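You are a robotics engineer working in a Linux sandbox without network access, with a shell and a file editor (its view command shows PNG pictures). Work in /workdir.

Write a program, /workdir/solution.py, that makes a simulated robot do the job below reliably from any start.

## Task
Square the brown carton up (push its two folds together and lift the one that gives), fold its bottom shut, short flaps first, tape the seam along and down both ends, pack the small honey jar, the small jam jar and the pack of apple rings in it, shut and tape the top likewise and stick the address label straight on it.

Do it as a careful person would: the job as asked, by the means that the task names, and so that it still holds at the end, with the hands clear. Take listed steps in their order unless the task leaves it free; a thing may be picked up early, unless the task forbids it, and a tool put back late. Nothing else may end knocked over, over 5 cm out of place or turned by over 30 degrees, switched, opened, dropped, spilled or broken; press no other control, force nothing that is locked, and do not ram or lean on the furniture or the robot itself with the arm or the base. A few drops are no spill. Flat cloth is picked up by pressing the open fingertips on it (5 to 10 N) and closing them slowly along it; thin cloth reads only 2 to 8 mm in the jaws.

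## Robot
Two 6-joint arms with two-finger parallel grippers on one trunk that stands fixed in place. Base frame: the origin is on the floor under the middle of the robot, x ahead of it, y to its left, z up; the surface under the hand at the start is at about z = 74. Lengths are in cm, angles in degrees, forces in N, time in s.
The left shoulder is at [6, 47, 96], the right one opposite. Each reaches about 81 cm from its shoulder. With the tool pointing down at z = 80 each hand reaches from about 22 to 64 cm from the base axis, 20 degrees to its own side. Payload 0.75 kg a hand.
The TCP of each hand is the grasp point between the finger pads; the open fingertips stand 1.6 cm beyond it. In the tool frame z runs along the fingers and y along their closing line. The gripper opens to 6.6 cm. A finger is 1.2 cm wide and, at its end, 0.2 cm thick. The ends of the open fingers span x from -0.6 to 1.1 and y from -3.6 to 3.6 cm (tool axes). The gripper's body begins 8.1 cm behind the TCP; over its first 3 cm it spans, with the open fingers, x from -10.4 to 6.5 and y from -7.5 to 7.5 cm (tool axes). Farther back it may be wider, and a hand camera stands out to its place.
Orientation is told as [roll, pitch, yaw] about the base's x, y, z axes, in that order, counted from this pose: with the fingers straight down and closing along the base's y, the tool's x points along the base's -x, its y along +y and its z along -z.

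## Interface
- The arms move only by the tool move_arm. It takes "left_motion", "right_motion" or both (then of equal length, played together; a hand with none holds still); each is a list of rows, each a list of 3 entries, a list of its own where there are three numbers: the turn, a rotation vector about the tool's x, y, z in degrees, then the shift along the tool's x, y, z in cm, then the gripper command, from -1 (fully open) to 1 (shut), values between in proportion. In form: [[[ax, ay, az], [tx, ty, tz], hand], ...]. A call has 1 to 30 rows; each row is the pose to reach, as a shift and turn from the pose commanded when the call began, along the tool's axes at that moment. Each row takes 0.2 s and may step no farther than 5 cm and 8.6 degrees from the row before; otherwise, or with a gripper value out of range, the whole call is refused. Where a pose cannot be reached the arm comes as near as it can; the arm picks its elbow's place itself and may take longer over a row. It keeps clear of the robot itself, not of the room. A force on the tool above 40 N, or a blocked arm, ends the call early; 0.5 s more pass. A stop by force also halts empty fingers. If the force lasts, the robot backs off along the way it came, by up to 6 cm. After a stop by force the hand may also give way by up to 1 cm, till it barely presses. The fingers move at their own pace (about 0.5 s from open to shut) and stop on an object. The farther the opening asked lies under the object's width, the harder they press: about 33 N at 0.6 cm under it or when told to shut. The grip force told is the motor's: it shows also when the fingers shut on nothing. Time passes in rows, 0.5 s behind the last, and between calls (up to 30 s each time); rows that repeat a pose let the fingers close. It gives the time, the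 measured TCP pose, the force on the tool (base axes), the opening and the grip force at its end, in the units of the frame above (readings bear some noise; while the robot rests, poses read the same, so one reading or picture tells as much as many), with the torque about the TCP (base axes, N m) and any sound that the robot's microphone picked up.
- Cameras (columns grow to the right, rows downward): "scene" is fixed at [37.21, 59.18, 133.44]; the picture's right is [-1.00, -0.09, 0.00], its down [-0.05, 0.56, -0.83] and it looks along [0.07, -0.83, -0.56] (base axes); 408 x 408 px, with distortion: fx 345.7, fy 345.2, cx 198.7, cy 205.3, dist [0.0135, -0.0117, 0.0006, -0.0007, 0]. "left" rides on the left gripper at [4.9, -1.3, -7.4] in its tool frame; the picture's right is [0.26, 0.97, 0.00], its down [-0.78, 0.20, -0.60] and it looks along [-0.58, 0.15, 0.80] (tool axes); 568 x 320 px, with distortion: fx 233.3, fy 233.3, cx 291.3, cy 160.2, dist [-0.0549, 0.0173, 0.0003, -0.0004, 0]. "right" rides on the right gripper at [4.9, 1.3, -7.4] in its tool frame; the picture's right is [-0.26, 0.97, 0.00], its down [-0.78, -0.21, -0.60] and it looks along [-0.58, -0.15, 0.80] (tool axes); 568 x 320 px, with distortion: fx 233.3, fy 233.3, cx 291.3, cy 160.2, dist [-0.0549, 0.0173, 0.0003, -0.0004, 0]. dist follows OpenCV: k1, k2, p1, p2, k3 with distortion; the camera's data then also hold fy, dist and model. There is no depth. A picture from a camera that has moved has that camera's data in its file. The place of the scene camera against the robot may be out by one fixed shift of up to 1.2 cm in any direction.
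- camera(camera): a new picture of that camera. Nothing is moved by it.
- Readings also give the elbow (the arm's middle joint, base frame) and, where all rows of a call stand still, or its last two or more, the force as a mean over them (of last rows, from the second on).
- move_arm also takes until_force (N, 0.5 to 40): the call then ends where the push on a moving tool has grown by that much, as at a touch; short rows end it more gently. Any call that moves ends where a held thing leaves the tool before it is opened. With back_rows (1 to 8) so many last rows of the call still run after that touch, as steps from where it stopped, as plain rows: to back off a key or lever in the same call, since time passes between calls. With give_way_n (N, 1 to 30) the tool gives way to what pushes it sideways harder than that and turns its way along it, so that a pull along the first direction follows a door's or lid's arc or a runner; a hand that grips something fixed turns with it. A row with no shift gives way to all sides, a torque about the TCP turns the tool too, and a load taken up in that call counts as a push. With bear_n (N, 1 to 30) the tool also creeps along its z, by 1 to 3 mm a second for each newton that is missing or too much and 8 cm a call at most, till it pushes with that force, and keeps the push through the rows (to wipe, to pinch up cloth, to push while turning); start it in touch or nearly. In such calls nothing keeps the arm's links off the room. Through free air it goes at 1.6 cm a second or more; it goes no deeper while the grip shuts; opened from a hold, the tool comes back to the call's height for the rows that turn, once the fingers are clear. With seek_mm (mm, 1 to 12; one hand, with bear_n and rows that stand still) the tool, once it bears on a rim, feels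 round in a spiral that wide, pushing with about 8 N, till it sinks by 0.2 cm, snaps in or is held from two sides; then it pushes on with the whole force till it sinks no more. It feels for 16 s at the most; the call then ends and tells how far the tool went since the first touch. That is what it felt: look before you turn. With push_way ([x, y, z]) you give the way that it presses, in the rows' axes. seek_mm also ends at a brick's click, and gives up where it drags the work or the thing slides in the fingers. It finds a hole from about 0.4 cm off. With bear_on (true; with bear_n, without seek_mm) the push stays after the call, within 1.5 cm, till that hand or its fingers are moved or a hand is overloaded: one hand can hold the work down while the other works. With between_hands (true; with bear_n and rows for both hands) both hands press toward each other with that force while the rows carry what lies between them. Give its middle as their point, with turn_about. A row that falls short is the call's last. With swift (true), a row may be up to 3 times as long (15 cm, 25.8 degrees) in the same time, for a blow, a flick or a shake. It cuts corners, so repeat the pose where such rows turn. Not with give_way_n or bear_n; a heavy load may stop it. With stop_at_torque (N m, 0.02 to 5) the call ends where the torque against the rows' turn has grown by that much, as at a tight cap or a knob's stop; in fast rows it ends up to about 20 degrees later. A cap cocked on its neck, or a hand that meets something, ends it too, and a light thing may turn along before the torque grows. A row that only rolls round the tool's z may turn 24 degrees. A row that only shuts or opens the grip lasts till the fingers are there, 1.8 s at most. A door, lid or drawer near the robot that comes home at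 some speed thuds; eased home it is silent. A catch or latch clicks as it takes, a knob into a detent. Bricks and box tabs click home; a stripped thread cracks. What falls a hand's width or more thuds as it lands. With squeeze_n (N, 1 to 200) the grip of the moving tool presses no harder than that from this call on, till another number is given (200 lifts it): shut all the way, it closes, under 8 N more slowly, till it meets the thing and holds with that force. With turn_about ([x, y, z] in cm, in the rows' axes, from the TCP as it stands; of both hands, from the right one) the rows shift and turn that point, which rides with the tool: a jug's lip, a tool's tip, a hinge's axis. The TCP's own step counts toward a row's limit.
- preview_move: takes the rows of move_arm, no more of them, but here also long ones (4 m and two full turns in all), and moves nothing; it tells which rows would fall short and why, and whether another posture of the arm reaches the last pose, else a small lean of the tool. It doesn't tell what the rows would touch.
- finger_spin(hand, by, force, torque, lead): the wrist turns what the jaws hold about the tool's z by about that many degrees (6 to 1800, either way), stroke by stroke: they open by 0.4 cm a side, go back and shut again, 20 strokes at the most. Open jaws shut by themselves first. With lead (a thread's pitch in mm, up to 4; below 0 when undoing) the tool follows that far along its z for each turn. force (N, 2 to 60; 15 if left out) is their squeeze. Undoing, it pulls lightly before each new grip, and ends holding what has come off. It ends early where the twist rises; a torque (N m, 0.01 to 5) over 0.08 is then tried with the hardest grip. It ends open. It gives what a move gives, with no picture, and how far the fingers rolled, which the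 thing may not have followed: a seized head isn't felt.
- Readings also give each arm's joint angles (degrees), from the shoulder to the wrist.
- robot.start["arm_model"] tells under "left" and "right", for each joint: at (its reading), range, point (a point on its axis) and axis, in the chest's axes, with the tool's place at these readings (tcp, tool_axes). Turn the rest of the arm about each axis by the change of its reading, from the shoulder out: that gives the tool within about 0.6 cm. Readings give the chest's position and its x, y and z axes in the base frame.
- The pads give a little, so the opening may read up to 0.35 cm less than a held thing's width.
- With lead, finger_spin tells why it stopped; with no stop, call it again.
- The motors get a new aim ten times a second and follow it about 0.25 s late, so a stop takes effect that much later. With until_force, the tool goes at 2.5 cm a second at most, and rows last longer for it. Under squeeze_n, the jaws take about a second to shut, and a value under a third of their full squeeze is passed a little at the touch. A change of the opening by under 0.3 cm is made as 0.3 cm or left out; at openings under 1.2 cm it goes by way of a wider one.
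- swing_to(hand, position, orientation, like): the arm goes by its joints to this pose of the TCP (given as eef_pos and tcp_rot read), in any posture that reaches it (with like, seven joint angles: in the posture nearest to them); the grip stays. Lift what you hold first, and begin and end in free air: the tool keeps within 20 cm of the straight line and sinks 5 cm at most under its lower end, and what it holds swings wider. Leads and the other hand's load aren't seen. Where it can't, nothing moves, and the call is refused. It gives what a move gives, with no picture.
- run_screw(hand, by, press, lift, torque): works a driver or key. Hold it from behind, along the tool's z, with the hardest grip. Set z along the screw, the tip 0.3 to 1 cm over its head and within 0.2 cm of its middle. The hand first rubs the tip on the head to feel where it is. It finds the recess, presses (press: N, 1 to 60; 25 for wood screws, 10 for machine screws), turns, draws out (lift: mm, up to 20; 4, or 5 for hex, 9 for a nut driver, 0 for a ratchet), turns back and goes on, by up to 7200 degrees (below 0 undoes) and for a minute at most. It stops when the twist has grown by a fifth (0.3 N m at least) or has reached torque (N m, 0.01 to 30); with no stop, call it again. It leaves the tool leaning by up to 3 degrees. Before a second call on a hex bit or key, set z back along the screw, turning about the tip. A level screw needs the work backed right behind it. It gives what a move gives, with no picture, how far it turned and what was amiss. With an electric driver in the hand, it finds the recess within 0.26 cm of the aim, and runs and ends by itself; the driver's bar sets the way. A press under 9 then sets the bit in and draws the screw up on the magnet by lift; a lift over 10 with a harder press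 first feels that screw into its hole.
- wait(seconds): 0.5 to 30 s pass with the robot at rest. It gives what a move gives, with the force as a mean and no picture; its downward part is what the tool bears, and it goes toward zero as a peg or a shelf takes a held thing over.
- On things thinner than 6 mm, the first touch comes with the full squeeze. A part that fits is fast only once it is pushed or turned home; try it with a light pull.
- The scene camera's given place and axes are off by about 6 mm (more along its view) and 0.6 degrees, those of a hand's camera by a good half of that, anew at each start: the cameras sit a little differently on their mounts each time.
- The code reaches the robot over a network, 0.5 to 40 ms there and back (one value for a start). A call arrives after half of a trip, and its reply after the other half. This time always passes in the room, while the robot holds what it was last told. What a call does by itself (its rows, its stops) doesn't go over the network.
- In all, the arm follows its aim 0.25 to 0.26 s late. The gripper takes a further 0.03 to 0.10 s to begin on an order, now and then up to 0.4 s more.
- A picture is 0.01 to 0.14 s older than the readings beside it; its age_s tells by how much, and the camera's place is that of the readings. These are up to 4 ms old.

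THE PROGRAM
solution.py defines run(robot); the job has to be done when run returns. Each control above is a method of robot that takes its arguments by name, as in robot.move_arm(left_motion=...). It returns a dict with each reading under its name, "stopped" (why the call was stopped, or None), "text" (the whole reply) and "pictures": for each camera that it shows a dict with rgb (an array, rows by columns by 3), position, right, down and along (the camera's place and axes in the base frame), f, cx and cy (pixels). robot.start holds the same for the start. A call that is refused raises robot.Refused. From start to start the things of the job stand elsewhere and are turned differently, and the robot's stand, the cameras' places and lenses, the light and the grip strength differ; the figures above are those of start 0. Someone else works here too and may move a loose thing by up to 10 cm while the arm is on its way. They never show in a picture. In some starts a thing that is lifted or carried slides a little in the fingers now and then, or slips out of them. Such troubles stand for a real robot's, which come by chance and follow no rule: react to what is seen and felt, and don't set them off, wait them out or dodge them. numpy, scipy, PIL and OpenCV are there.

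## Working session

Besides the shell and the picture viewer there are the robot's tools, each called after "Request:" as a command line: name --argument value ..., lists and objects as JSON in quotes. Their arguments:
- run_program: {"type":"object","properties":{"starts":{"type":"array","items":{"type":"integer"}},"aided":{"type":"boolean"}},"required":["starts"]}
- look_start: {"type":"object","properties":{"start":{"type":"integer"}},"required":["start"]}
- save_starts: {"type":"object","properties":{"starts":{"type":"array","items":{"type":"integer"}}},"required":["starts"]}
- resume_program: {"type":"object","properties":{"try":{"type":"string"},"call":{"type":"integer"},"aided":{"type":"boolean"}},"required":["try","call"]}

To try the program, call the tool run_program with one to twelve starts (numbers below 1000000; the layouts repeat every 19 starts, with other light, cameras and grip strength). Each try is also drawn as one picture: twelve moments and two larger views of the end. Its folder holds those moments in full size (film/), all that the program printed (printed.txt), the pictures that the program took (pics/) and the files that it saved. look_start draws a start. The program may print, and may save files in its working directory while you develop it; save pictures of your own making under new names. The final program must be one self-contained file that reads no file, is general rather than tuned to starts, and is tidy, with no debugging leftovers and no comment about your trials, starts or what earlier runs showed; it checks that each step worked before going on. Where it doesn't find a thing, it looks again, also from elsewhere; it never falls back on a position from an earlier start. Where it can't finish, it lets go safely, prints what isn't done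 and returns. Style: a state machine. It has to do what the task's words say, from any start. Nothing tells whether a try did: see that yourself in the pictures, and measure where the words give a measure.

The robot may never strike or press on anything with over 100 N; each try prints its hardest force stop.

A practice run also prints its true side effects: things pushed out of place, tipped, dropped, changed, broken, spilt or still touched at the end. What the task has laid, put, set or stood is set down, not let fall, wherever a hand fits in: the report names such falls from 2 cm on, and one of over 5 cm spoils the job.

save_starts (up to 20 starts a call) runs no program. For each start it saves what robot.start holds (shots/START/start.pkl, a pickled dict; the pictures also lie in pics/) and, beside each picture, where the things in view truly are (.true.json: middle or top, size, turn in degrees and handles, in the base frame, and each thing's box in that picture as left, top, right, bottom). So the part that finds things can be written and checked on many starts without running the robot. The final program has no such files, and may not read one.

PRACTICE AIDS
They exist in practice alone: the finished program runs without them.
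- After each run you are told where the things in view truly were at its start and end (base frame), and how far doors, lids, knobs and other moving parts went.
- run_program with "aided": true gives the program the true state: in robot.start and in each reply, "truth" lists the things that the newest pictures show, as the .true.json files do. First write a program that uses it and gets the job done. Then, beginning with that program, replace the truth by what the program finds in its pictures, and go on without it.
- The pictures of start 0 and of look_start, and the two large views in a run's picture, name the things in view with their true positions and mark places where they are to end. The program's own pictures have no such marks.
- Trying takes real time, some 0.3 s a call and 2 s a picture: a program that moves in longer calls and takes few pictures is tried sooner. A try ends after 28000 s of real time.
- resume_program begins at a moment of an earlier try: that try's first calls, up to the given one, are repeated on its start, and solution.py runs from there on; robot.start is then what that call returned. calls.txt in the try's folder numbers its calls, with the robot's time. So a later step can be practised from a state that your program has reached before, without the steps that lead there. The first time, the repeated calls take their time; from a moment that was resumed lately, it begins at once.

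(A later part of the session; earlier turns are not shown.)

```bash
cd /workdir; cat dev/src/g_job.py | head -420
```

```text
# ---------------------------------------------------------------- the job

FLAT = grid(np.linspace(-17, 17, 18), np.linspace(-12, 12, 13), [0.5])
GUN_ASIDE = -50  # the y at which the tape gun is out of the flat carton's way
STEPS = ("the carton is not squared up", "its bottom is not taped shut", "the goods are not all packed", "its top is not taped shut",
         "the label is not stuck on")
MOST_VISITS = collections.defaultdict(lambda: 8, assess=90, recover=16, align=24, choose_good=30, hand_over=12, put_in=12, take_stock=16, fold_short=14, survey=4)


class Job(Bench):
    """The state machine. Each state is a method that returns the name of the next one."""

    def __init__(self, robot):
        super().__init__(robot)
        self.visits = collections.Counter()
        self.spot = None  # where the standing carton is worked on
        self.gun_home = None
        self.gun_held = gun_in_hand(HANGING)
        self.strips = 0  # laid on the side that is up
        self.taped = 0  # sides
        self.good = None  # the one that is being packed
        self.packed = []
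        self.doubts = collections.Counter()  # how often each thing has seemed to be gone

    def run(self):
        state = "survey"
        while state != "done":
            state = self.step(state)

    def step(self, state):
        self.visits[state] += 1
        if self.visits[state] > MOST_VISITS[state]:
            print(f"{state}: tried too often")
            return "give_up"
        try:
            return getattr(self, state)()
        except Exception as trouble:
            print(f"{state}: {trouble}")
            return "recover"

    def assess(self):
        """Look at the carton and choose the step that it needs next."""
        if self.carton is None:
            return "survey"
        if self.gun_home is None or self.lost:
            return "take_stock"
        self.find_carton()
        self.lost = {thing.name for thing in (GUN, FEEDER, *GOODS) if thing.name in self.places and self.doubts[thing.name] < 3 and self.gone(thing)}
        if self.lost:
            self.doubts.update(self.lost)
            return "take_stock"
        if self.lying:
            return "stand_up" if self.carton[3] > 82 else "align"
        upright = on_bottom(self.carton)
        if self.taped > upright:
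            return "take_label" if upright else "turn_over"
        packing = upright and len(self.packed) < len(GOODS)
        if self.carton[NEAR_LONG] < 25 and np.any(abs(self.carton[:3] - self.spot) > vec(1.5, 1.5, 5) * (1 if packing else 1.7)):
            return "turn_round"
        if packing:
            return "choose_good"
        if self.carton[SHORTS].min() < 35:
            return "fold_short"
        if self.carton[FAR_LONG] < 25:
            return "fold_far_long"
        return "fold_near_long" if self.carton[NEAR_LONG] < 25 else "press_shut"

    def recover(self):
        """After a setback: put back what is still held, and draw both hands away."""
        for hand, hold in list(self.holds.items()):
            if not self.holding(hand):
                if hold.what in self.places:
                    self.places[hold.what] = np.r_[self.arms[hand].tool[:2, 3], self.places[hold.what][2:]]
                    self.lost.add(hold.what)
                del self.holds[hand]
            elif hold.what == GUN.name:
                return "return_gun"
            else:
                self.put_back(hand)
        for hand in HANDS:
            self.withdraw(hand)
        if self.perches:
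            self.park(*HANDS)
        return "assess"

    def put_back(self, hand):
        """Set what a hand holds down where the hand took it."""
        M, here = self.holds[hand].pose, self.arms[hand].tool
        if distance(here, M)[0] > 3:
            height = max(here[2, 3], M[2, 3] + 8, 102 if self.holds[hand].what in PACKING else 0)
            self.rig.go(hand, shifted(here, Z * (height - here[2, 3])), 0)
            self.rig.glide(hand, shifted(M, Z * (height - M[2, 3])))
            self.rig.go(hand, shifted(M, 2 * Z))
        self.rig.go(hand, M, 0, step=0.5)
        self.release(hand, self.arms[hand].gap + 3)

    def give_up(self):
        """Let go of everything as gently as can be, and tell what is not done."""
        for hand in HANDS:
            with contextlib.suppress(Trouble):
                if self.holding(hand):
                    self.lay_gun_down() if self.holds[hand].what == GUN.name else self.put_back(hand)
            with contextlib.suppress(Trouble):
                self.withdraw(hand)
        done = (self.carton is not None and not self.lying, self.taped > 0, len(self.packed) == len(GOODS), self.taped > 1, False)
        print("Not finished:", "; ".join(step for step, is_done in zip(STEPS, done) if not is_done))
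        return "done"

    # ------------------------------------------------------------ taking stock

    def survey(self):
        """Learn from views of the flat carton what the arms and cameras are off by."""
        self.choose_perches(self.eyes.take("scene"))
        self.park(*HANDS)
        pictures = self.look()
        place = next((place for place in (self.find_flat([picture]) for picture in pictures) if place is not None), None)
        if place is None:
            raise Trouble("the carton is not found")
        for hand in HANDS:
            pictures += self.views(hand, vec(*place[:2], TABLE), 8)
            self.park(hand)
        pictures.append(self.eyes.take("scene"))
        place, support = self.eyes.calibrate(CARTON, lying_carton, place, pictures)
        if not supported(support) or not supported(support[-1:]):
            raise Trouble("the views of the carton do not agree")
        self.carton = self.before = np.r_[place, 2]
        return "take_stock"

    def take_stock(self):
        """Find the things that have not been seen yet, have fallen or have been moved."""
        at_home = self.gun_home is None or np.array_equal(self.gun_home, self.places[GUN.name])
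        for hand, things in (("right", [GUN]), ("left", [FEEDER, BOARD, PACK, HONEY, JAM])):
            wanted = [thing for thing in things if thing.name in self.lost or thing.name not in [*self.places, *self.packed]]
            if wanted:
                self.find_things(wanted, hand)
        if at_home:
            self.gun_home = self.places[GUN.name]
        return "assess"

    # ------------------------------------------------------------ squaring the carton up

    def squaring_choices(self, C):
        """For the carton lying at C: the room for the right hand, then the best lean of the left one and the best slide."""
        solids = self.solids()
        yield self.room("right", [C @ fold_lift(2), backed(C @ fold_lift(2, 1), 4)], solids, HALF_OPEN), 0
        room, lean = max((min(self.room("left", [C @ fold_stop(2, lean, slide) for slide in (0, -0.7)], solids, HALF_OPEN), 2)
                          - abs(lean - 20) / 40, lean) for lean in (15, 20, 25))
        yield room, lean
        overbent = apply(C, carton_points(lying_carton((0, 0, 0, 135))))
        yield max((min(self.room("left", [C @ fold_stop(corner, lean, slide * ramp(corner, 45, 85)) for corner in (55, 70, 85, 95)], solids, HALF_OPEN),
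                       self.room("right", [C @ fold_lift(corner, slide * ramp(corner, 45, 85)) for corner in (15, 30, 70, 135)], solids, HALF_OPEN),
                       clearance(overbent + slide * C[:3, 0], solids), self.best_pinch(C @ pose((slide - 7, 0, 0)))[0], 2) - slide / 40,
                   slide) for slide in (0, 4, 8, 12))

    def best_pinch(self, T):
        """The room and the way for taking the tube that lies at T by a flap."""
        ways = [[T @ M for M in flap_pinch(turn)] for turn in (0, 15, 30)]
        return max(((min(self.room("right", way, self.solids(), 5.3), 2), way) for way in ways), key=lambda option: option[0])

    def align(self):
        """Slide the flat carton to where both hands have room at its folds."""
        if self.carton[3] > 12 or self.visits["align"] > 5 + 3 * self.visits["square"]:
            return "square"
        C, here, solids = self.frame, self.carton[:3], self.solids()
        columns = [(M, half + 30 * Z, radius) for M, half, radius in solids]
        now = min(clearance(apply(C, FLAT), columns), 0.8)

        def apart(places):
            return 2.5 + 5 * (clearance(np.vstack([apply(planar(*place), FLAT) for place in places]), columns) - now)

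        def track(place):
            tracks = ([here + (place - here) * s + bulge * 4 * s * (1 - s) for s in np.linspace(0, 1, 7)] for bulge in grid([0, -3, 3], [0, -2, 2], [0]))
            return max(tracks, key=lambda places: min(apart(places), 2))

        def rooms(place):
            yield apply(planar(*place), grid([-19], [-2, 2], [0]))[:, 0].min() - TABLE_EDGE + 1
            yield apart([place])
            yield from (room for room, _ in self.squaring_choices(planar(*place)))
            yield apart(track(place))

        places = [here] + [place for place in grid(np.arange(36, 55, 1.5), np.arange(-32, -4, 1.5), range(-120, -29, 6))
                           if np.any(abs(place - here) > (1, 1, 6))]
        target, room = best_of(places, lambda place: 0.02 * np.linalg.norm((place - here) * (1, 1, 0.3)) + 0.7 * (place is not here), rooms, 2)
        if room < 0.8 and self.places[GUN.name][1] > GUN_ASIDE - 5:
            return "clear_gun"
        if target is here:
            return "square"
        contact = apply(C, (2, 0, 2 * CARD))
        ahead, moves = unit((contact - self.arms["right"].shoulder) * (1, 1, 0)), [planar(*place) @ inverse(C) for place in track(target)]
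        options = [tip(contact + 0.6 * sin(lean) * Z, leaning(lean, ahead, -ahead)) for lean in (0, 12, 24)]
        M = max(options, key=lambda M: min(self.room("right", [M, moves[-1] @ M], solids), 2))
        way = [D @ M for D in moves]
        self.approach("right", [backed(M, 9)] + way)
        self.rig.go("right", backed(M, 1.5))
        self.rig.go("right", M, -14 * Z, step=0.5)
        for _ in range(3):
            pull = way[-1][:3, 3] - way[0][:3, 3]
            self.rig.go("right", way, -14 * Z + 5 * pull / max(np.linalg.norm(pull), 3), step=1, turn=3, hold=1)
            self.carton = np.r_[target, 2]
            self.find_carton()
            M = way[-1]
            way = [M, planar(*target) @ inverse(self.frame) @ M]
            if np.all(abs(self.carton[:3] - target) < (0.7, 0.7, 2.5)) or self.room("right", way[1:], solids) < 0:
                break
        self.rig.go("right", [backed(M, 1), backed(M, 9)], 0)
        self.park("right")
        return "assess"

    def clear_gun(self):
        """Slide the tape gun aside, out of the carton's way."""
        M = self.grip_gun()
        shift = min(GUN_ASIDE - self.places[GUN.name][1], -7) * Y
        self.rig.go("right", [shifted(M, 0.2 * Z), shifted(M, shift + 0.2 * Z), shifted(M, shift)], step=1, squeeze_n=200)
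        self.places[GUN.name] = self.places[GUN.name] + np.r_[shift, 0]
        self.release("right", 4.6)
        self.rig.go("right", shifted(M, shift + 10 * Z))
        self.park("right")
        return "assess"

    def square(self):
        """Push the folds together and lift the right one, with the left hand as a stop."""
        C, start = self.frame, self.carton[3] if self.carton[3] > 8 else 2
        u = C[:3, 0]
        _, lean, slide = (choice for _, choice in self.squaring_choices(C))
        ready = {"left": C @ fold_stop(start, lean, -0.9), "right": C @ fold_lift(start, 1.2)}
        self.travel("left", [backed(ready["left"], 12), ready["left"], C @ fold_stop(85, lean, slide)])
        self.approach("right", [backed(ready["right"], 12), ready["right"], C @ fold_lift(45), C @ fold_lift(138, slide)])
        self.rig.move({hand: (shifted(backed(M, 0.5), Z), 0, HALF_OPEN) for hand, M in ready.items()})
        self.rig.move({hand: (M, -2 * Z, None) for hand, M in ready.items()}, step=0.5, hold=1, insist=True)
        self.rig.move({"left": (C @ fold_stop(start, lean, 0.1), 2 * u - 2 * Z, None), "right": (C @ fold_lift(start), -5 * u - Z, None)},
                      step=0.4, hold=1, insist=True)
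        self.arms["left"].settle()

        def push(corner):
            return np.interp(corner, [8, 17, 24, 32, 45, 75], [19 + 2 * min(self.visits["square"], 4), 15, 11, 8, 6, 4])

        def lift(corners, stops=None, slides=itertools.repeat(0)):
            self.rig.move({"left": (stops, [push(corner) * u / 2 - 2 * Z * (stops is None) for corner in corners], None),
                           "right": ([C @ fold_lift(*stage) for stage in zip(corners, slides)],
                                     [-push(corner) * u - 5 * Z * ramp(corner, 30, 85) for corner in corners], None)}, step=0.4, hold=1, insist=True)
            if abs(self.miss("right") @ u) > 2.5:
                raise Trouble("the carton does not open")

        lift([start])
        C = shifted(C, u * np.clip(self.miss("right") @ u, -2, 1))
        for corners in ((5, 8, 12), (17, 24, 32, 45)):
            if corners[-1] > start:
                lift([corner for corner in corners if corner > start])
        self.carton[3] = max(start, 45)
        self.confirm_carton(3)
        corners = np.linspace(max(start, 45), 85, 5)
        slides = np.linspace(0, slide, 5)
        stay = self.arms["left"].goal @ inverse(fold_stop(start, lean))
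        lift(corners, [stay @ fold_stop(corner, lean, shift) for corner, shift in zip(corners, slides)], slides)
        self.carton += np.r_[slide * u[:2], 0, 85 - self.carton[3]]
        self.confirm_carton(3)
        return "overbend"

    def overbend(self):
        """Bend the tube over so far that it springs back square."""
        C = self.arms["right"].goal @ inverse(fold_lift(85))
        M, u = self.arms["left"].goal @ inverse(fold_stop(85)) @ fold_stop(95), C[:3, 0]
        self.rig.move({"left": (M, u, None), "right": (C @ fold_lift(95), -3 * u - 8 * Z, None)}, step=0.5, turn=3, insist=True)
        self.carton[3] = 95
        self.rig.wait(4)
        self.rig.go("left", backed(M, 3), 0, step=0.5, insist=True)
        self.rig.go("left", [shifted(backed(M, 4), 12 * Z), shifted(backed(M, 8), 22 * Z)], insist=True)
        self.confirm_carton(3)
        self.rig.go("right", [C @ fold_lift(corner) for corner in (105, 112, 122, 132, 139)], -2 * u - 8 * Z, step=0.5, insist=True)
        self.rig.wait(5)
        back = [shifted(C @ fold_lift(corner), u + Z) for corner in (135, 120, 105, 90)]
        self.rig.go("right", back + [backed(C @ fold_lift(85), 12)], 0, step=1.5)
        self.carton[3] = 88
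        self.park(*HANDS)
        return "assess"

    def work_spot(self, rim):
        """Where the carton, with its rim at this height, is best folded and taped: x, y and yaw."""
        emptied = GOODS if rim == RIM_ON_BOTTOM else ()
        beside_gun = self.solids((GUN, *emptied))
        solids = beside_gun + GUN.solids(self.gun_home)
        guns = [gun_at(*stage[:3]) for stage in TO_WALL[1:] + UP_WALL[1:] + DOWN_WALL[-2:] + CUT[-1:] + AWAY]
        outline = carton_points(standing_carton(vec(0, 0, 0, rim, 90, 0, 0, 0, 0))) - rim * Z

        def rooms(place):
            F = planar(*place, rim)
            yield clearance(apply(F, outline), self.solids() + solids) - 1
            yield self.room("right", [F @ G @ inverse(self.gun_held) for G in guns], beside_gun, 2.3)
            yield clearance(np.vstack([apply(F @ G, GUN_POINTS) for G in guns]), beside_gun)
            yield self.room("left", [F @ M for M in (long_ramp(1, 0), long_ramp(1, 82), longs_hold(45)[0], longs_hold(90)[0], side_hold(0.6))], solids)
            yield self.room("right", [F @ M for M in (short_hook(1, 0), short_hook(-1, 0), short_hook(-1, 104), long_ramp(-1, 0), long_ramp(-1, 82))], solids)
            if rim == RIM_ON_FLAPS:
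                yield min(self.room(hand, [F @ pose((0, 0, -6)) @ corner_grip(end, 47, away) for away in (0, 4)], solids)
                          for hand, end in zip(HANDS, (-1, 1)))

        places = grid(np.arange(36, 45), np.arange(-26, -7), range(-66, -33, 4))
        return best_of(places, lambda place: 0.03 * np.linalg.norm((place - (39, -17, -50)) * (1, 1, 0.3)), rooms, 2)

    def stand_up(self):
        """Take the tube by a bottom flap and stand it bottom up."""
        C, corner = self.frame, self.carton[3]
        _, way = self.best_pinch(C @ pose((14 * cos(corner) - 7, 0, 14 * sin(corner) - 14)))
        M = way[-1]
        middle = C @ pose((7 * cos(corner) - 7, 0, CARD + 7 * sin(corner)))
        self.spot, _ = self.work_spot(RIM_ON_FLAPS)
        held = inverse(middle) @ M
        lifted = [shifted(M, 5 * Z), shifted(about(M[:3, 3], C[:3, 0], -20) @ M, 16 * Z)]
        down = planar(*self.spot, TABLE + 11.9) @ pose(R=rx(-90)) @ held
        self.approach("right", way + lifted + self.arms["right"].glide_way(lifted[-1], shifted(down, 9 * Z)))
        self.rig.go("right", way, jaws=5.3, step=1.5, turn=4)
        self.grip("right", "carton", 200, 0.05, 0.8)
        self.rig.go("right", lifted, step=1.5, turn=4)
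        self.rig.glide("right", shifted(down, 9 * Z))
        self.rig.go("right", shifted(down, 2 * Z))
        self.rig.go("right", down, step=0.5)
        self.carton = np.r_[self.spot, RIM_ON_FLAPS, 180 - corner, np.zeros(4)]
        self.release("right", 4.5)
        self.rig.go("right", shifted(down, 9 * Z))
        self.park("right")
        return "assess"

    # ------------------------------------------------------------ shutting one side

    def fold_short(self):
        """Hook a short flap that still stands and bend it well over."""
        F, end, angles = self.frame, 1 if self.carton[FAR_SHORT] < 35 else -1, np.linspace(0, 104, 18)
        way = [F @ short_hook(end, angle) for angle in angles]
        self.approach("right", [shifted(way[0], 6 * Z)] + way[::6])
        self.rig.go("right", shifted(way[0], Z), jaws=0, hold=1)
        self.rig.go("right", way[0], -9 * Z, step=0.5)
        self.rig.go("right", way, [-Z * np.interp(angle, [10, 55, 85], [10, 9, 3]) - 2 * end * cos(angle) * F[:3, 0] for angle in angles], step=0.5)
        self.rig.wait(3)
        self.rig.go("right", shifted(way[-1], 13 * Z), 0)
        self.carton[FAR_SHORT if end > 0 else NEAR_SHORT] = 55
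        self.park("right")
        return "assess"

    def wedge(self, hand, side):
        """Lay a hand across a long flap and wedge that inward. Returns the way back."""
        F, angles = self.frame, np.linspace(0, 82, 21)
        way = [F @ long_ramp(side, angle) for angle in angles]
        back = -way[0][:3, 2]
        self.travel(hand, [shifted(way[0], 4 * back + 6 * Z)] + way[::5])
        if hand == "right":
            self.confirm_carton()
        self.rig.go(hand, shifted(way[0], 1.2 * Z), jaws=0, hold=1)
        self.rig.go(hand, way[0], -8 * Z, step=0.5)
        self.rig.go(hand, way, [-Z * np.interp(angle, [30, 70], [11, 6]) - 2 * side * cos(angle) * F[:3, 1] for angle in angles], step=0.5)
        self.carton[SHORTS] = 84
        self.carton[FAR_LONG if side > 0 else NEAR_LONG] = 46
        return [shifted(way[i], 1.5 * Z) for i in (16, 12, 8)] + [shifted(way[8], 7 * back + 7 * Z)]

    def fold_far_long(self):
        """Hold both short flaps down with the right hand and fold the far long one over them with the left."""
        F = self.frame
        self.approach("right", [F @ shorts_hold(12), F @ shorts_hold(0)])
        self.rig.go("right", F @ shorts_hold(5))
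        self.rig.go("right", F @ shorts_hold(-0.1, -4.6), -5 * Z, step=0.5)
        back = self.wedge("left", 1)
        self.rig.go("right", [F @ shorts_hold(10, -3), F @ shorts_hold(14, 4)], 0)
        self.rig.wait(4)
        self.rig.go("left", back, 0, step=1.5)
        self.park(*HANDS)
        return "assess"

    def fold_near_long(self):
        back = self.wedge("right", -1)
        self.rig.wait(4)
        self.rig.go("right", back, 0, step=1.5)
        self.park("right")
        return "assess"

    def press_shut(self):
        """Press both long flaps flat with the left hand, which stays on them."""
        F = self.frame
        angles = (45, 55, 65, 75, 90)
        way, openings = zip(*((F @ M, opening) for M, opening in map(longs_hold, angles)))
        self.approach("left", [shifted(way[0], 8 * Z), way[-1], F @ side_hold(0.6)])
        self.rig.go("left", shifted(way[0], 1.5 * Z))
        self.rig.go("left", way[0], -8 * Z, step=0.5)
        self.rig.go("left", way, [-Z * np.interp(angle, [45, 90], [9, 19]) for angle in angles], openings, step=0.4, hold=1)
        self.carton[LONGS + SHORTS] = 90
        self.find_carton()
        if self.miss("left")[2] > 1 or self.carton[LONGS].min() < 75:
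            raise Trouble("the flaps do not lie flat")
        return "take_gun"

    def grip_gun(self):
        """Grip the lying gun by its handle, close to the roll."""
        arm = self.arms["right"]

        def grip_pose():
            q = arm.solve(planar(*self.places[GUN.name]) @ pose(2.9 * Z) @ GUN_GRIP, None if self.perched("right") else arm.q)
            return arm.forward(np.r_[q[:5], np.clip(q[5] - arm.offset[5], -171, 171) + arm.offset[5]])

        self.park("right")
        M = grip_pose()
        self.travel("right", [backed(M, 10), M])
        self.close_look(GUN, "right")
        M = grip_pose()
        self.rig.go("right", [backed(M, 6), M], jaws=4.6, step=1.5)
        self.grip("right", GUN.name, 15, 1.7, 2.9)
        return M

    def take_gun(self):
        """Lift the gun; it swings down between the fingertips until its handle rests against the hand."""
        M = self.grip_gun()
        ahead = M[:3, 0]
        top = shifted(M, 25 * Z + 6 * ahead)
        self.rig.go("right", [shifted(M, 13 * Z + 4 * ahead), top], 3 * Z, step=1)
        self.rig.go("right", about(top[:3, 3], np.cross(Z, ahead), -25) @ top)
        self.rig.go("right", hold=6, squeeze_n=200)
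        self.gun_held = gun_in_hand(HANGING)
        self.rig.glide("right", self.frame @ gun_at(17, 8, 0) @ inverse(self.gun_held))
        self.check_grip("right")
        return "tape"

    def see_gun(self):
        """Renew how the gun sits in the hand."""
        pictures, M = [self.eyes.take("scene"), self.eyes.take("right")], self.arms["right"].tool
```

```bash
cd /workdir; cat dev/src/g_job.py | sed -n 418,730p
```

```text
    def see_gun(self):
        """Renew how the gun sits in the hand."""
        pictures, M = [self.eyes.take("scene"), self.eyes.take("right")], self.arms["right"].tool
        seat, _, support = fit(GUN.parts, lambda seat: [M @ gun_in_hand(seat) @ pose(-2.9 * Z)] * len(GUN.parts), HANGING,
                               (8, 1.5, 0.3, 1, 1.5), pictures, reaches=(40, 25, 16, 10, 8, 6))
        if not supported(support[-1:]):
            raise Trouble("the tape gun does not hang as it should")
        self.gun_held = gun_in_hand(seat)

    def roll(self, stages, step=0.5, **options):
        """Take the gun through some stages of its stroke."""
        F, poses, loads = self.frame, [], []
        for u, z, tilt, along, up in stages:
            G = F @ gun_at(u, z, tilt)
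            M, push = G @ inverse(self.gun_held), F[:3, :3] @ (along, 0, up)
            torque = np.cross(apply(G, NOSE) - M[:3, 3], push) + np.cross(apply(G, 2 * X) - M[:3, 3], 3 * Z)
            poses.append(M)
            loads.append(np.r_[push + 3 * Z, torque / 100])
        self.rig.go("right", poses, loads, step=step, turn=4, **options)

    def roller(self):
        return apply(inverse(self.frame) @ self.arms["right"].tool @ self.gun_held, NOSE)

    def tape(self):
        """Run the tape up the far end, along the seam and down the near end, and cut it."""
        F = self.frame
        self.roll(TO_WALL[:1], 1.5)
        self.see_gun()
        self.roll(TO_WALL, 1.5)
        self.strips += 1
        self.roll(ON_WALL, 0.4, hold=3)
        wall = self.roller()[0]
        self.roll(UP_WALL)
        for z in (1.3, 2, 2.7):
            self.roll([(11.3, z, -65, -5, 4)])
            if self.roller()[0] < wall - 0.65:
                break
        self.roll(ONTO_TOP)
        self.rig.go("left", shifted(self.arms["left"].goal, 4 * Z), 0, step=1)
        self.rig.go("left", [F @ side_hold(4), F @ side_hold(1.2)], jaws=0)
        self.rig.go("left", F @ side_hold(0.6), -16 * Z, step=0.5)
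        self.roll(ALONG_TOP)
        self.roll(DOWN_WALL, 0.3)
        self.roll(CUT)
        self.roll(AWAY, 1.5)
        return "return_gun"

    def lay_gun_down(self):
        """Set the gun's nose down and lay the gun back where it lay at first."""
        M, angles = planar(*self.gun_home) @ inverse(planar(*self.places[GUN.name])) @ self.holds["right"].pose, np.arange(56, -1, -8)
        way = [shifted(M, M[:3, 0] * (19.7 - 19.7 * cos(angle) + 2.9 * sin(angle)) + Z * (19.7 * sin(angle) + 2.9 * cos(angle) - 2.9)) for angle in angles]
        self.rig.glide("right", shifted(way[0], 6 * Z), force=3 * Z)
        self.rig.go("right", way, [Z * angle / 20 for angle in angles], step=1)
        self.places[GUN.name] = self.gun_home
        self.release("right", 4.6)
        self.rig.go("right", backed(M, 10))

    def return_gun(self):
        """Take both hands off the carton and put the gun back."""
        F, M, (u, w, z) = self.frame, self.arms["right"].tool, self.roller()
        beside = abs(u) < 20 and abs(w) < 10
        if beside and z < 6:
            away = 3 * np.sign(u) * F[:3, 0] * (z < 0.5)
            self.rig.go("right", [shifted(M, away), shifted(M, away + (7 - z) * Z)], 3 * Z, step=1.5)
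        self.withdraw("left")
        self.park("left")
        if beside:
            self.roll([(max(u, -10), 10, 0, 0, 0), (18, 10, 0, 0, 0)], 2.5)
        self.lay_gun_down()
        self.park("right")
        return "check_tape"

    def check_tape(self):
        """See whether the tape lies all along the seam and down both ends; if not, another strip is laid."""
        if self.strips:
            self.find_carton()
            for hand, end in zip(HANDS, (-1, 1)):
                self.pictures += self.views(hand, apply(self.frame, (10 * end, 0, 0)), 1, (30, 40), end * self.frame[:3, 0])
                self.park(hand)
            seen = self.tape_seen() > 0.07
            if seen.all() or self.strips > 1 and seen[2:-2].all():
                self.taped, self.strips = self.taped + 1, 0
            else:
                print("check_tape: the tape is incomplete")
                self.before[LONGS] = 46
        return "assess"

    # ------------------------------------------------------------ turning the carton over

    def turn_over(self):
        """Take the carton by two opposite edges and roll it half a turn about that diagonal."""
        start = self.frame @ pose(-6 * Z)
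        self.spot, _ = self.work_spot(RIM_ON_BOTTOM)
        solids, ends = self.solids(), dict(zip(HANDS, (-1, 1)))

        def carton(x, y, yaw, z, roll):
            return pose((x, y, z), rz(yaw) @ from_rotvec(unit(X - Y) * roll))

        def rooms(place):
            B = carton(*place, TABLE + 6.1, 180)
            yield clearance(apply(B, grid([-10.4, 0, 10.4], [-7.4, 0, 7.4], [0, 6])), solids) - 1
            yield min(self.room(hand, [B @ corner_grip(end, -47, away) for away in (0, 4)], solids) for hand, end in ends.items())

        landing, _ = best_of(grid(np.arange(36, 45), np.arange(-26, -7), range(-60, -19, 5)),
                             lambda place: 0.03 * np.linalg.norm((place - (*self.spot[:2], -35)) * (1, 1, 0.3)), rooms, 2)

        def carry(stages, **options):
            self.rig.move({hand: ([B @ corner_grip(end, pitch) for B, pitch in stages], [-12 * end * B[:3, :3] @ unit((10.35, -7.35, 0)) for B, _ in stages], None)
                           for hand, end in ends.items()}, insist=True, **options)

        aloft = [(carton(39, -15, -45, 98, roll), 0) for roll in range(0, 181, 30)]
        for hand, end in ends.items():
            self.travel(hand, [shifted(start @ corner_grip(end, 47, 4), 10 * Z), start @ corner_grip(end, 47)] + [B @ corner_grip(end, 0) for B, _ in aloft[::3]])
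        self.confirm_carton()
        self.rig.move({hand: (start @ corner_grip(end, 47, 4), 0, OPEN) for hand, end in ends.items()})
        self.rig.move({hand: (start @ corner_grip(end, 47), 0, OPEN) for hand, end in ends.items()}, step=1)
        self.carton = np.r_[landing - (0, 0, 90), RIM_ON_BOTTOM, 90, np.zeros(4)]
        carry([(start, 47)], hold=1)
        carry([(shifted(start, 5 * Z), 40), aloft[0]], step=1, turn=2.5)
        carry(aloft)
        down = carton(*landing, TABLE + 6.1, 180)
        carry([(shifted(down, 7 * Z), -40), (shifted(down, 2 * Z), -47)], step=1, turn=2.5)
        carry([(shifted(down, -0.5 * Z), -47)], step=0.5)
        self.rig.move({hand: (None, 0, None) for hand in HANDS})
        self.rig.move({hand: ([down @ corner_grip(end, -47, 4), shifted(down @ corner_grip(end, -47, 5), 14 * Z)], 0, None) for hand, end in ends.items()})
        self.park(*HANDS)
        return "assess"

    def turn_round(self):
        """Take the standing carton by a long flap and bring it to the spot where it is worked on."""
        here = self.carton[:3]
        held = tip(vec(0, -7.175 + 4 * sin(self.carton[NEAR_LONG]), 4), aim(-Z, X))
        way = [planar(*(here + (self.spot - here) * s), self.carton[3]) @ held for s in np.linspace(0, 1, 5)]
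        self.approach("right", [backed(way[0], 9)] + way)
        self.rig.go("right", way[0], jaws=5.3)
        self.grip("right", "carton", 200, 0.05, 0.8)
        self.rig.go("right", [shifted(M, 0.3 * Z) for M in way] + way[-1:], step=1.5, turn=4)
        self.carton[:3] = self.spot
        self.release("right", 4.3)
        self.rig.go("right", backed(way[-1], 9))
        self.park("right")
        return "assess"

    # ------------------------------------------------------------ packing

    def best_grasp(self, hand, thing, place, lean, solids):
        """The best pose in which a hand takes a thing that stands at a place, and the room that it leaves."""
        top, outward = vec(*place[:2], place[3] + PACKING[thing.name].height), heading(place[:2] - self.arms[hand].shoulder[:2])

        def taking(yaw):
            return grasp(top, yaw, lean, 3 if hand == "left" else 2.2)

        yaw, room = best_of(place[2] + vec(0, 180) if thing is PACK else range(-180, 180, 15), lambda yaw: abs(wrap(yaw - outward)) / 900,
                            lambda yaw: [self.room(hand, [taking(yaw), backed(taking(yaw), 4)], solids)], 1.5)
        return taking(yaw), room

    def around(self, thing):
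        return self.solids([thing]) + self.carton_solids()

    def choose_good(self):
        """Choose the first of the goods that the right hand reaches or is handed with ease, or else the easiest."""
        def rooms(option):
            thing, state = option
            if state == "put_in":
                yield self.best_grasp("right", thing, self.places[thing.name], PACKING[thing.name].lean, self.around(thing))[1]
            else:
                yield self.relay(thing)[-1] - 0.3

        options = [(thing, state) for thing in GOODS if thing.name not in self.packed for state in ("put_in", "hand_over")]
        (self.good, state), room = best_of(options, lambda option: 0, rooms, 0.6)
        if room < -0.3:
            raise Trouble("there is no room to take the goods")
        return state

    def pick(self, hand, thing, M, onward):
        """Grip one of the goods in a pose that is corrected from close by."""
        good = PACKING[thing.name]
        self.travel(hand, [backed(M, 9), M] + onward)
        self.rig.go(hand, backed(M, 4.5), step=1.5)
        M = self.close_look(thing, hand) @ M
        self.rig.go(hand, [backed(M, 4), M], step=1)
        self.grip(hand, thing.name, good.squeeze, good.width - 0.8, good.width + 0.6)
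        return M

    def relay(self, thing):
        """How the left hand best moves a thing into the right hand's reach: the spot, both poses, and the room left."""
        good, board = PACKING[thing.name], inverse(planar(*self.places[BOARD.name]))
        solids, beside_board = self.around(thing), self.solids([thing, BOARD]) + self.carton_solids()
        picks = {lean: self.best_grasp("left", thing, self.places[thing.name], lean, solids) for lean in (0, -12, 12, -24, 24, -34, 34)}
        outline = np.vstack([part.points[::4] for part in thing.parts])
        spots = []
        for place in grid(np.arange(29.5, 48, 1.5), np.arange(-14, 12, 1.5), range(-90, 90, 20) if thing is PACK else [0]):
            beyond = (abs(apply(board @ planar(*place), outline)[:, :2]) - (5, 10)).max(1)
            if beyond.max() < 0.5 or beyond.min() > 0.8:
                spots.append(np.r_[place, thing.foot if beyond.max() < 0.5 else TABLE])

        def placing(spot):
            return max(((lean, *self.best_grasp("left", thing, spot, lean, solids)) for lean in picks if picks[lean][1] > 0),
                       key=lambda option: min(option[2], picks[option[0]][1]) - abs(option[0]) / 100, default=(0, None, -9))

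        def rooms(spot):
            points = apply(planar(*spot), outline)
            yield min(points[:, 0].min() - TABLE_EDGE + 1.5, clearance(points, beside_board))
            yield self.best_grasp("right", thing, spot, good.lean, solids)[1] - 0.1
            lean, _, room = placing(spot)
            yield min(room, picks[lean][1])

        spot, room = best_of(spots, lambda spot: np.hypot(spot[0] - 34, spot[1]) / 40, rooms, 1.3)
        lean, N, _ = placing(spot)
        return spot, picks[lean][0], N, room

    def hand_over(self):
        """Bring the chosen thing, with the left hand, to where the right hand reaches it."""
        thing = self.good
        spot, M, N, _ = self.relay(thing)
        M = self.pick("left", thing, M, self.arms["left"].glide_way(shifted(M, 9 * Z), shifted(N, 9 * Z)) + [N])
        self.rig.go("left", shifted(M, 9 * Z), 1.5 * Z)
        self.rig.glide("left", shifted(N, 9 * Z))
        self.rig.go("left", shifted(N, 1.5 * Z))
        self.rig.go("left", shifted(N, -0.3 * Z), 0, step=0.5)
        self.check_grip("left")
        self.places[thing.name] = spot
        self.release("left", OPEN)
        self.rig.go("left", backed(N, 9))
        self.park("left")
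        return "assess"

    def put_in(self):
        """Stand the chosen thing in the carton with the right hand."""
        thing = self.good
        good, F, arm = PACKING[thing.name], self.frame, self.arms["right"]
        M, _ = self.best_grasp("right", thing, self.places[thing.name], good.lean, self.around(thing))
        inside = F @ packed_grasp(good)
        above = F @ grasp(vec(good.u / 2, good.w / 2, 9.5 + good.height), good.yaw + 90, good.lean, 2.2)

        def lifted(M):
            return [about(M[:3, 3] + height * Z, np.cross(M[:3, 3] - arm.shoulder, Z), tilt) @ shifted(M, height * Z) for height, tilt in ((6, 0), (19, 18))]

        M = self.pick("right", thing, M, lifted(M) + arm.glide_way(lifted(M)[-1], above) + [inside])
        self.rig.go("right", lifted(M), 1.5 * Z)
        self.rig.glide("right", above)
        self.confirm_carton()
        self.rig.go("right", [blend(shifted(above, -12 * Z), shifted(inside, 6 * Z), 0.7), shifted(inside, 2 * Z)], step=1.5)
        self.rig.go("right", shifted(inside, -0.3 * Z), 0, step=0.5)
        self.check_grip("right")
        self.packed.append(thing.name)
        del self.places[thing.name]
        self.release("right", arm.gap + 1.2)
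        self.rig.go("right", [backed(inside, 4), backed(inside, 15)], step=1.5)
        self.park("right")
        return "assess"

    # ------------------------------------------------------------ labelling

    def take_label(self):
        """Pinch the label's free end and draw it off the feeder."""
        self.find_things([FEEDER], "left")
        L = planar(*self.places[FEEDER.name]) @ pose(7.5 * Z, rz(90))
        M, N, back = L @ LABEL_PINCH, self.frame @ LABEL_SPOT @ LABEL_PINCH, -L[:3, 0]
        self.travel("left", [shifted(M, 5 * back + 2 * Z), M, shifted(N, 8 * Z), N])
        self.rig.go("left", shifted(M, 4 * back), jaws=3, hold=1)
        self.rig.go("left", M, step=0.7, hold=1)
        self.rig.go("left", jaws=0, hold=6)
        self.rig.go("left", [shifted(M, 4 * back + Z), shifted(M, 9 * back + 2 * Z)], step=0.5)
        self.rig.go("left", shifted(M, 9 * back + 12 * Z))
        self.rig.glide("left", shifted(N, 9 * Z))
        return "stick_label"

    def see_label(self):
        """How the label has shifted and turned between the left fingertips."""
        pinch = self.arms["left"].tool @ inverse(LABEL_PINCH) @ pose(-3.3 * X)
        seat, _, support = fit(LABEL, lambda seat: [pinch @ pose((*seat[:2], 0), rz(seat[2]) @ ry(seat[3])) @ pose(3.3 * X)], (0, 0, 0, 30),
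                               (0.7, 0.7, 6, 8), self.pictures, reaches=(9, 6, 4, 3, 3))
        return pose(-3.3 * X) @ planar(*seat[:3], 0) @ pose(3.3 * X) if supported(support) else np.eye(4)

    def stick_label(self):
        """Lay the label on the top, far end first, and press it down."""
        self.find_carton()
        target = self.frame @ LABEL_SPOT
        N, ahead = target @ inverse(self.see_label()) @ LABEL_PINCH, target[:3, 0]
        self.rig.go("left", [shifted(N, height * Z + ahead * (8.1 - np.sqrt(8.1 ** 2 - min(height, 3.5) ** 2))) for height in (6, 4, 2.5, 1.2, 0.3)], step=0.5)
        self.travel("right", [target @ label_press(1, 5), target @ label_press(-4, 0)])
        self.rig.go("right", target @ label_press(1, 1), jaws=3, hold=1)
        self.dab(target, [3.8, 2.2, 0.6])
        self.rig.go("left", jaws=1.5, hold=2)
        self.rig.go("left", shifted(N, 0.3 * Z - 4 * ahead), step=0.5)
        self.rig.go("left", shifted(N, 8 * Z - 9 * ahead))
        self.park("left")
        self.dab(target, [-1, -2.5, -4])
        self.withdraw("right")
        self.park("right")
        return "check_label"

    def dab(self, target, spots):
        """Press the right fingertips on some spots of the label, and leave them on the last."""
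        stages = [stage for x in spots for stage in ((x, 1, 0), (x, 0, 0), (x, 0, 6), (x, 0, 6), (x, 0, 0), (x, 1, 0))][:-2]
        M = self.arms["right"].goal
        self.rig.go("right", [shifted(M, Z)] + [target @ label_press(x, height) for x, height, _ in stages], [0 * Z] + [-push * Z for *_, push in stages], step=0.8)

    def check_label(self):
        self.find_carton()
        place, _, support = fit(LABEL, lambda place: [self.frame @ LABEL_SPOT @ planar(*place, 0)], (0, 0, 0), (2, 2, 8), self.pictures)
        if not supported(support):
            raise Trouble("the label is not on the carton")
        print(f"Done. The label lies {abs(place[2]):.0f} degrees off the seam's direction.")
        return "done"


def run(robot):
    Job(robot).run()
```

```bash
cd /workdir; cat dev/src/f_bench.py
```

```text
# ---------------------------------------------------------------- getting about and finding things

TABLE_TOP = (pose((40, 0, TABLE - 10)), vec(60, 100, 10), 0)
FURNITURE = [(pose((-10, 0, 60)), vec(25, 70, 23.5), 1.6),  # the robot's base
             (pose((70, -12, TABLE), ry(22)) @ pose((10, 0, 15)), vec(10, 36, 20), 0)]  # the placard behind the work
WORK_ZONE = vec(40, -16, 82)

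Hold = collections.namedtuple("Hold", "what pose low high")  # what a hand holds, where it took it, and its width


def supported(support, least=25, share=0.55):
    """Whether enough of an outline was found where the model puts it."""
    found, open_view = np.sum(support, axis=0)
    return found >= least and found >= share * open_view


def merit(result):
    """The samples of its outline that a fit has found, less those that it has missed."""
    found, open_view = np.sum(result[2], axis=0)
    return 2 * found - open_view


class Bench:
    """The robot together with what it knows of the things on the table."""

    def __init__(self, robot):
        self.rig = Rig(robot)
        self.arms = self.rig.arms
        self.eyes = Eyes(self.rig)
        self.perches = {}
        self.places = {}  # of the things, by name
        self.carton = None  # the carton's place as the last step should have left it,
        self.before = None  # and as it was last seen
        self.pictures = []  # in which it was last seen
        self.doubted = None  # its place when a glance last failed to confirm it
        self.lost = set()  # things that have fallen or been moved
        self.holds = {}  # by hand

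    @property
    def lying(self):
        return len(self.carton) == 4

    @property
    def frame(self):
        """Of the lying carton the middle as it lay flat, of the standing one the middle of its rim."""
        return planar(*self.carton[:3 if self.lying else 4])

    # ------------------------------------------------------------ room to move

    def solids(self, without=()):
        return FURNITURE + [solid for thing in THINGS if thing.name in self.places and thing not in without
                            for solid in thing.solids(self.places[thing.name])]

    def carton_solids(self):
        return [] if self.carton is None else [carton_solid(carton_model(self.carton))]

    def room(self, hand, poses, solids, gap=OPEN):
        """The least room that a hand has at some poses; six degrees of reach count as a centimetre."""
        slack = min(self.arms[hand].slack(M) for M in poses) / 6
        return slack if slack < -1 else min(slack, clearance(np.vstack([apply(M, hand_points(gap)) for M in poses]), solids))

    def travel(self, hand, way):
        other = self.arms[HANDS[hand == "left"]]
        M, joints, _ = other.chain(other.q)
        fore = pose((joints[2] + joints[3]) / 2, aim(joints[3] - joints[2], Z + X))
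        body = [(M @ pose((-3, 0, -14)), vec(10, 7.5, 6.5), 1), (M @ pose((0, 0, -3)), vec(2, 4, 4.6), 1), (fore, vec(0, 0, 15), 5)]
        self.rig.travel(hand, way, [TABLE_TOP] + self.solids() + self.carton_solids() + body)

    def open_air(self, hand, M, floor=93):
        """Whether a pose is easy to take and well above everything on the table."""
        arm = self.arms[hand]
        q, points = arm.solve(M), apply(M, hand_points())
        return arm.margin(q) > 8 and q[4] > 20 and points[:, 2].min() > floor and 16 < points[:, 0].min() and points[:, 0].max() < 60

    def choose_perches(self, scene):
        """For each idle hand a pose from which it sees the work without hiding it from the scene camera."""
        zone = cv2.convexHull(scene.project(grid([26, 56], [-38, 0], [TABLE, 91]))[0].astype(np.float32))
        for hand, ys in (("left", (36, 44, 52)), ("right", (-28, -34))):
            arm, options = self.arms[hand], []
            for offset in grid([-20, -10, 0, 10], ys, [22, 30, 38, 46]):
                for roll in heading(offset) + vec(40, 90, 140):
                    M = self.eyes.viewpoint(hand, WORK_ZONE, offset, roll)
                    if self.open_air(hand, M, 98):
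                        q = arm.solve(M)
                        pixels = scene.project(np.vstack([arm.body(q), np.linspace(arm.shoulder, arm.chain(q)[1][2], 12)]))[0]
                        inside = vec(*(cv2.pointPolygonTest(zone, (float(u), float(v)), True) for u, v in pixels))
                        options.append((np.maximum(inside + 12, 0).mean() + np.linalg.norm(offset) / 20 + abs(q[[3, 5]]).sum() / 300, M))
            self.perches[hand] = min(options, key=lambda option: option[0])[1]

    def perched(self, hand):
        return np.all(vec(*distance(self.arms[hand].tool, self.perches[hand])) < (5, 12))

    def park(self, *hands):
        for hand in hands:
            if not self.perched(hand):
                self.travel(hand, [self.perches[hand]])
            if self.arms[hand].jaws != OPEN:
                self.rig.go(hand, jaws=OPEN, hold=1, squeeze_n=200)

    def withdraw(self, hand):
        """Draw an empty hand back and up from whatever it touches."""
        M = self.arms[hand].tool
        if apply(M, hand_points())[:, 2].min() < 96:
            self.rig.go(hand, [M, shifted(backed(M, 2), Z), shifted(backed(M, 5), 8 * Z)], 0, step=1.5)

    # ------------------------------------------------------------ holding

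    def miss(self, hand):
        """Where a hand's fingertips are, from where they were sent."""
        arm = self.arms[hand]
        return apply(arm.tool, Z * TIP) - apply(arm.goal, Z * TIP)

    def grip(self, hand, what, squeeze, low, high):
        """Shut a hand on something whose width lies between low and high."""
        self.holds[hand] = Hold(what, self.arms[hand].goal, low, high)
        self.rig.go(hand, jaws=0, hold=6, squeeze_n=squeeze)
        self.check_grip(hand)

    def holding(self, hand):
        return hand in self.holds and self.holds[hand].low <= self.arms[hand].gap <= self.holds[hand].high

    def check_grip(self, hand):
        if not self.holding(hand):
            raise Trouble(f"the {hand} hand, open by {self.arms[hand].gap} cm, does not hold the {self.holds[hand].what}")

    def release(self, hand, jaws):
        del self.holds[hand]
        self.rig.go(hand, jaws=min(jaws, OPEN), hold=3, squeeze_n=200)

    # ------------------------------------------------------------ looking

    def look(self):
        """Pictures from the scene camera and from each hand that rests on its perch."""
        return [self.eyes.take(eye) for eye in ["scene"] + [hand for hand in HANDS if self.perched(hand)]]

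    def views(self, hand, target, count, reach=(34, 44), side=Z):
        """Pictures of a target's side from postures that differ as much as they can."""
        arm, options = self.arms[hand], []
        floor = 93 if self.carton is None or self.lying and self.carton[3] < 20 else 102
        for _ in range(900):
            offset = rz(self.eyes.chance.uniform(0, 360)) @ ry(self.eyes.chance.uniform(0, 45)) @ Z * self.eyes.chance.uniform(*reach)
            M = self.eyes.viewpoint(hand, target, offset, self.eyes.chance.uniform(0, 360))
            if unit(offset) @ side > 0.4 and self.open_air(hand, M, floor):
                options.append((M, arm.solve(M) * (2, 1, 1, 1, 1.5, 0.4)))
        chosen = options[:1]
        while 0 < len(chosen) < count:
            chosen.append(max(options, key=lambda option: min(np.linalg.norm(option[1] - q) for _, q in chosen)))
        pictures = []
        for M, _ in sorted(chosen, key=lambda option: option[1][5]):
            self.travel(hand, [M])
            pictures.append(self.eyes.take(hand))
        return pictures

    def find_flat(self, pictures):
        """The place of the flat carton, or None."""
        place, _, support = max((fit(CARTON, lying_carton, place, (3, 3, 8), pictures, reaches=(22, 14, 9, 6, 4, 3))
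                                 for place in search(CARTON, lying_carton, ((30, 66), (-40, 10)), range(-150, -29, 10), pictures)), key=merit)
        return place if supported(support, 50) else None

    def fit_carton(self, guess):
        if len(guess) == 4:
            return fit(CARTON, lying_carton, guess, (2, 2, 5, 10), self.pictures)
        guess = np.r_[guess[:3], RIM_ON_BOTTOM if on_bottom(guess) else RIM_ON_FLAPS, guess[4:]]
        return fit(CARTON, standing_carton, guess, (2, 2, 5, 0.15, 3, 10, 10, 10, 10), self.pictures)

    def find_carton(self):
        """Renew the carton's place: it is as the last step should have left it, or as before, or somewhere around."""
        self.pictures = self.look()
        guesses = [self.carton] + ([] if np.array_equal(self.carton, self.before) else [self.before])
        best = max(map(self.fit_carton, guesses), key=merit)
        if not supported(best[2], share=0.7):
            guesses += [np.r_[guess[:3], corner] for guess in guesses[:1] if len(guess) == 4 for corner in (2, 25, 50, 90) if abs(corner - guess[3]) > 12]
            starts = [np.r_[start, guess[3:]] for guess in guesses
                      for start in search(CARTON, lambda place: carton_model(np.r_[place, guess[3:]]), [(middle - 15, middle + 15) for middle in guess[:2]],
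                                          guess[2] + np.arange(-90, 90, 15), self.pictures, 2)]
            best = max(best, *map(self.fit_carton, starts), key=merit)
        if not supported(best[2]):
            raise Trouble("the carton is not found")
        place = best[0]
        if len(place) > 4 and not -160 < place[2] < 20:
            place = np.r_[place[:2], wrap(place[2] + 70, 180) - 70, place[3:5], np.roll(place[5:], 2)]
        self.carton, self.before = place, place.copy()

    def confirm_carton(self, leeway=1.2):
        """See by a glance that the carton is as it should be. A doubt that a good look has laid to rest is not raised again."""
        self.pictures = self.look()
        place, _, support = self.fit_carton(self.carton)
        off = np.any(abs(place - self.carton)[:4] > vec(1, 1, 4, 6) * leeway) or not supported(support, 0, 0.45)
        known = self.doubted is not None and len(self.doubted) == len(place) and np.all(abs(self.doubted - self.carton)[:4] < (0.7, 0.7, 2, 5))
        if off and support[:, 1].sum() > 40 and not known:
            self.doubted = self.carton.copy()
            raise Trouble("the carton is not as it should be")

    def approach(self, hand, way):
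        """Bring a hand to the start of a way at the carton, which may have been moved meanwhile."""
        self.travel(hand, way)
        self.confirm_carton()

    def gone(self, thing):
        """Whether the latest pictures show that a thing is no longer at its place."""
        before = self.places[thing.name]
        pictures = self.unhidden(self.pictures, before)
        if not pictures:
            return False
        place, _, support = fit(thing.parts, thing.model, before, (1, 1, 5, 0.1), pictures, reaches=(6, 4, 3))
        shares = [found / open_view for found, open_view in support if open_view >= 12]
        return bool(shares) and (max(shares) < 0.55 or np.linalg.norm(place[:2] - before[:2]) > 1.5)

    def unhidden(self, pictures, place):
        """Those pictures in which the carton does not stand in the way to a place."""
        target = vec(*place[:2], TABLE + 5)
        return [picture for picture in pictures
                if not self.carton_solids() or clearance(np.linspace(target, picture.pose[:3, 3], 40), self.carton_solids()) > 1.5]

    def refine(self, thing, place, pictures, spread=(1.5, 1.5, 10, 0.4), reaches=(9, 6, 4, 3, 3)):
        """The thing's place near the given one, how well the pictures show it there, and their support."""
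        pictures = self.unhidden(pictures, place) or pictures
        place, _, support = fit(thing.parts, thing.model, place, spread, pictures, reaches=reaches)
        alike = np.mean([likeness(picture, thing.parts, thing.model(place), np.zeros((1, 3))) for picture in pictures])
        return place, max(alike, 0) * support[:, 0].sum(), support

    def best_match(self, thing, zone, pictures):
        """The place in a zone at which the pictures best show a thing, and how well they do. No two goods share a place."""
        taken = [self.places[other.name][:2] for other in GOODS
                 if thing in GOODS and other is not thing and other.name in self.places and other.name not in self.lost]

        def best(starts):
            options = (self.refine(thing, np.r_[start, thing.foot], pictures) for start in starts)
            return max(((place, quality * all(np.linalg.norm(place[:2] - spot) > 4 for spot in taken)) for place, quality, _ in options),
                       key=lambda option: option[1])

        place = best(search(thing.parts, thing.model, zone, thing.yaws, pictures, 3 + len(taken)))[0]
        return best(place[:3] + rz(place[2]) @ shift for shift in (0 * X, 2.5 * X, -2.5 * X, 2.5 * Y, -2.5 * Y))

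    def find_things(self, things, hand):
        """Look for things where they were last or where such things stand, then all over the table."""
        missing = list(things)
        for attempt in range(3):
            known = [self.places[thing.name][:2] for thing in missing if thing.name in self.places]
            target = np.mean(known or np.transpose(missing[0].zone), axis=0)
            pictures = [self.eyes.take("scene")] + self.views(hand, vec(*target, 78), 4, (32 + 4 * attempt, 40 + 4 * attempt))
            for thing in list(missing):
                zone = [(middle - 15, middle + 15) for middle in self.places[thing.name][:2]] if thing.name in self.places else thing.zone
                place, quality = self.best_match(thing, WHOLE_TABLE if attempt == 2 else zone, pictures)
                if quality > thing.quality:
                    self.places[thing.name] = place
                    self.lost.discard(thing.name)
                    missing.remove(thing)
            self.park(hand)
            if not missing:
                return
        raise Trouble("not found: " + ", ".join(thing.name for thing in missing))

    def close_look(self, thing, hand):
        """Renew a thing's place from the hand that hovers over it. Returns by how much that moves it."""
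        before = self.places[thing.name]
        pictures = [self.eyes.take("scene"), self.eyes.take(hand)]
        place, _, support = self.refine(thing, before, pictures, (1, 1, 5, 0.1), (14, 9, 6, 4, 3))
        if not supported(support[-1:], 7, 0.35):
            self.find_things([thing], hand)
            raise Trouble(f"the {thing.name} had to be looked for anew")
        self.places[thing.name] = place
        return planar(*place) @ inverse(planar(*before))

    def tape_seen(self):
        """For spots along the tape's track, from the near wall over the top to the far wall: whether they differ from the card beside them."""
        track = np.r_[-13.3, -11.6, np.linspace(-9, 9, 10), 11.6, 13.3]
        u = np.clip(track, -10.35, 10.35)
        spots = np.stack(np.broadcast_arrays(u[:, None], vec(-4.2, -1, 1, 4.2), (CARD + abs(u) - abs(track))[:, None]), -1)
        normals = np.where((abs(track) > 10.35)[:, None], np.sign(u)[:, None] * X, Z)
        contrast = np.zeros(len(track))
        for picture in self.pictures:
            pixels, seen = picture.project(apply(self.frame, spots))
            rays = apply(inverse(self.frame), picture.pose[:3, 3]) - spots[:, 0]
            facing = (rays * normals).sum(1) > 0.12 * np.linalg.norm(rays, axis=1)
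            light = np.log(picture.sample(picture.rgb, pixels) + 5)
            light -= light.mean(2, keepdims=True)
            differences = np.linalg.norm(light[:, [1, 2]] - light[:, [0, 3]], axis=2).min(1)
            contrast = np.maximum(contrast, differences * (facing & seen.all(1) & (picture.share("dark", pixels).max(1) < 0.5)))
        return contrast
```

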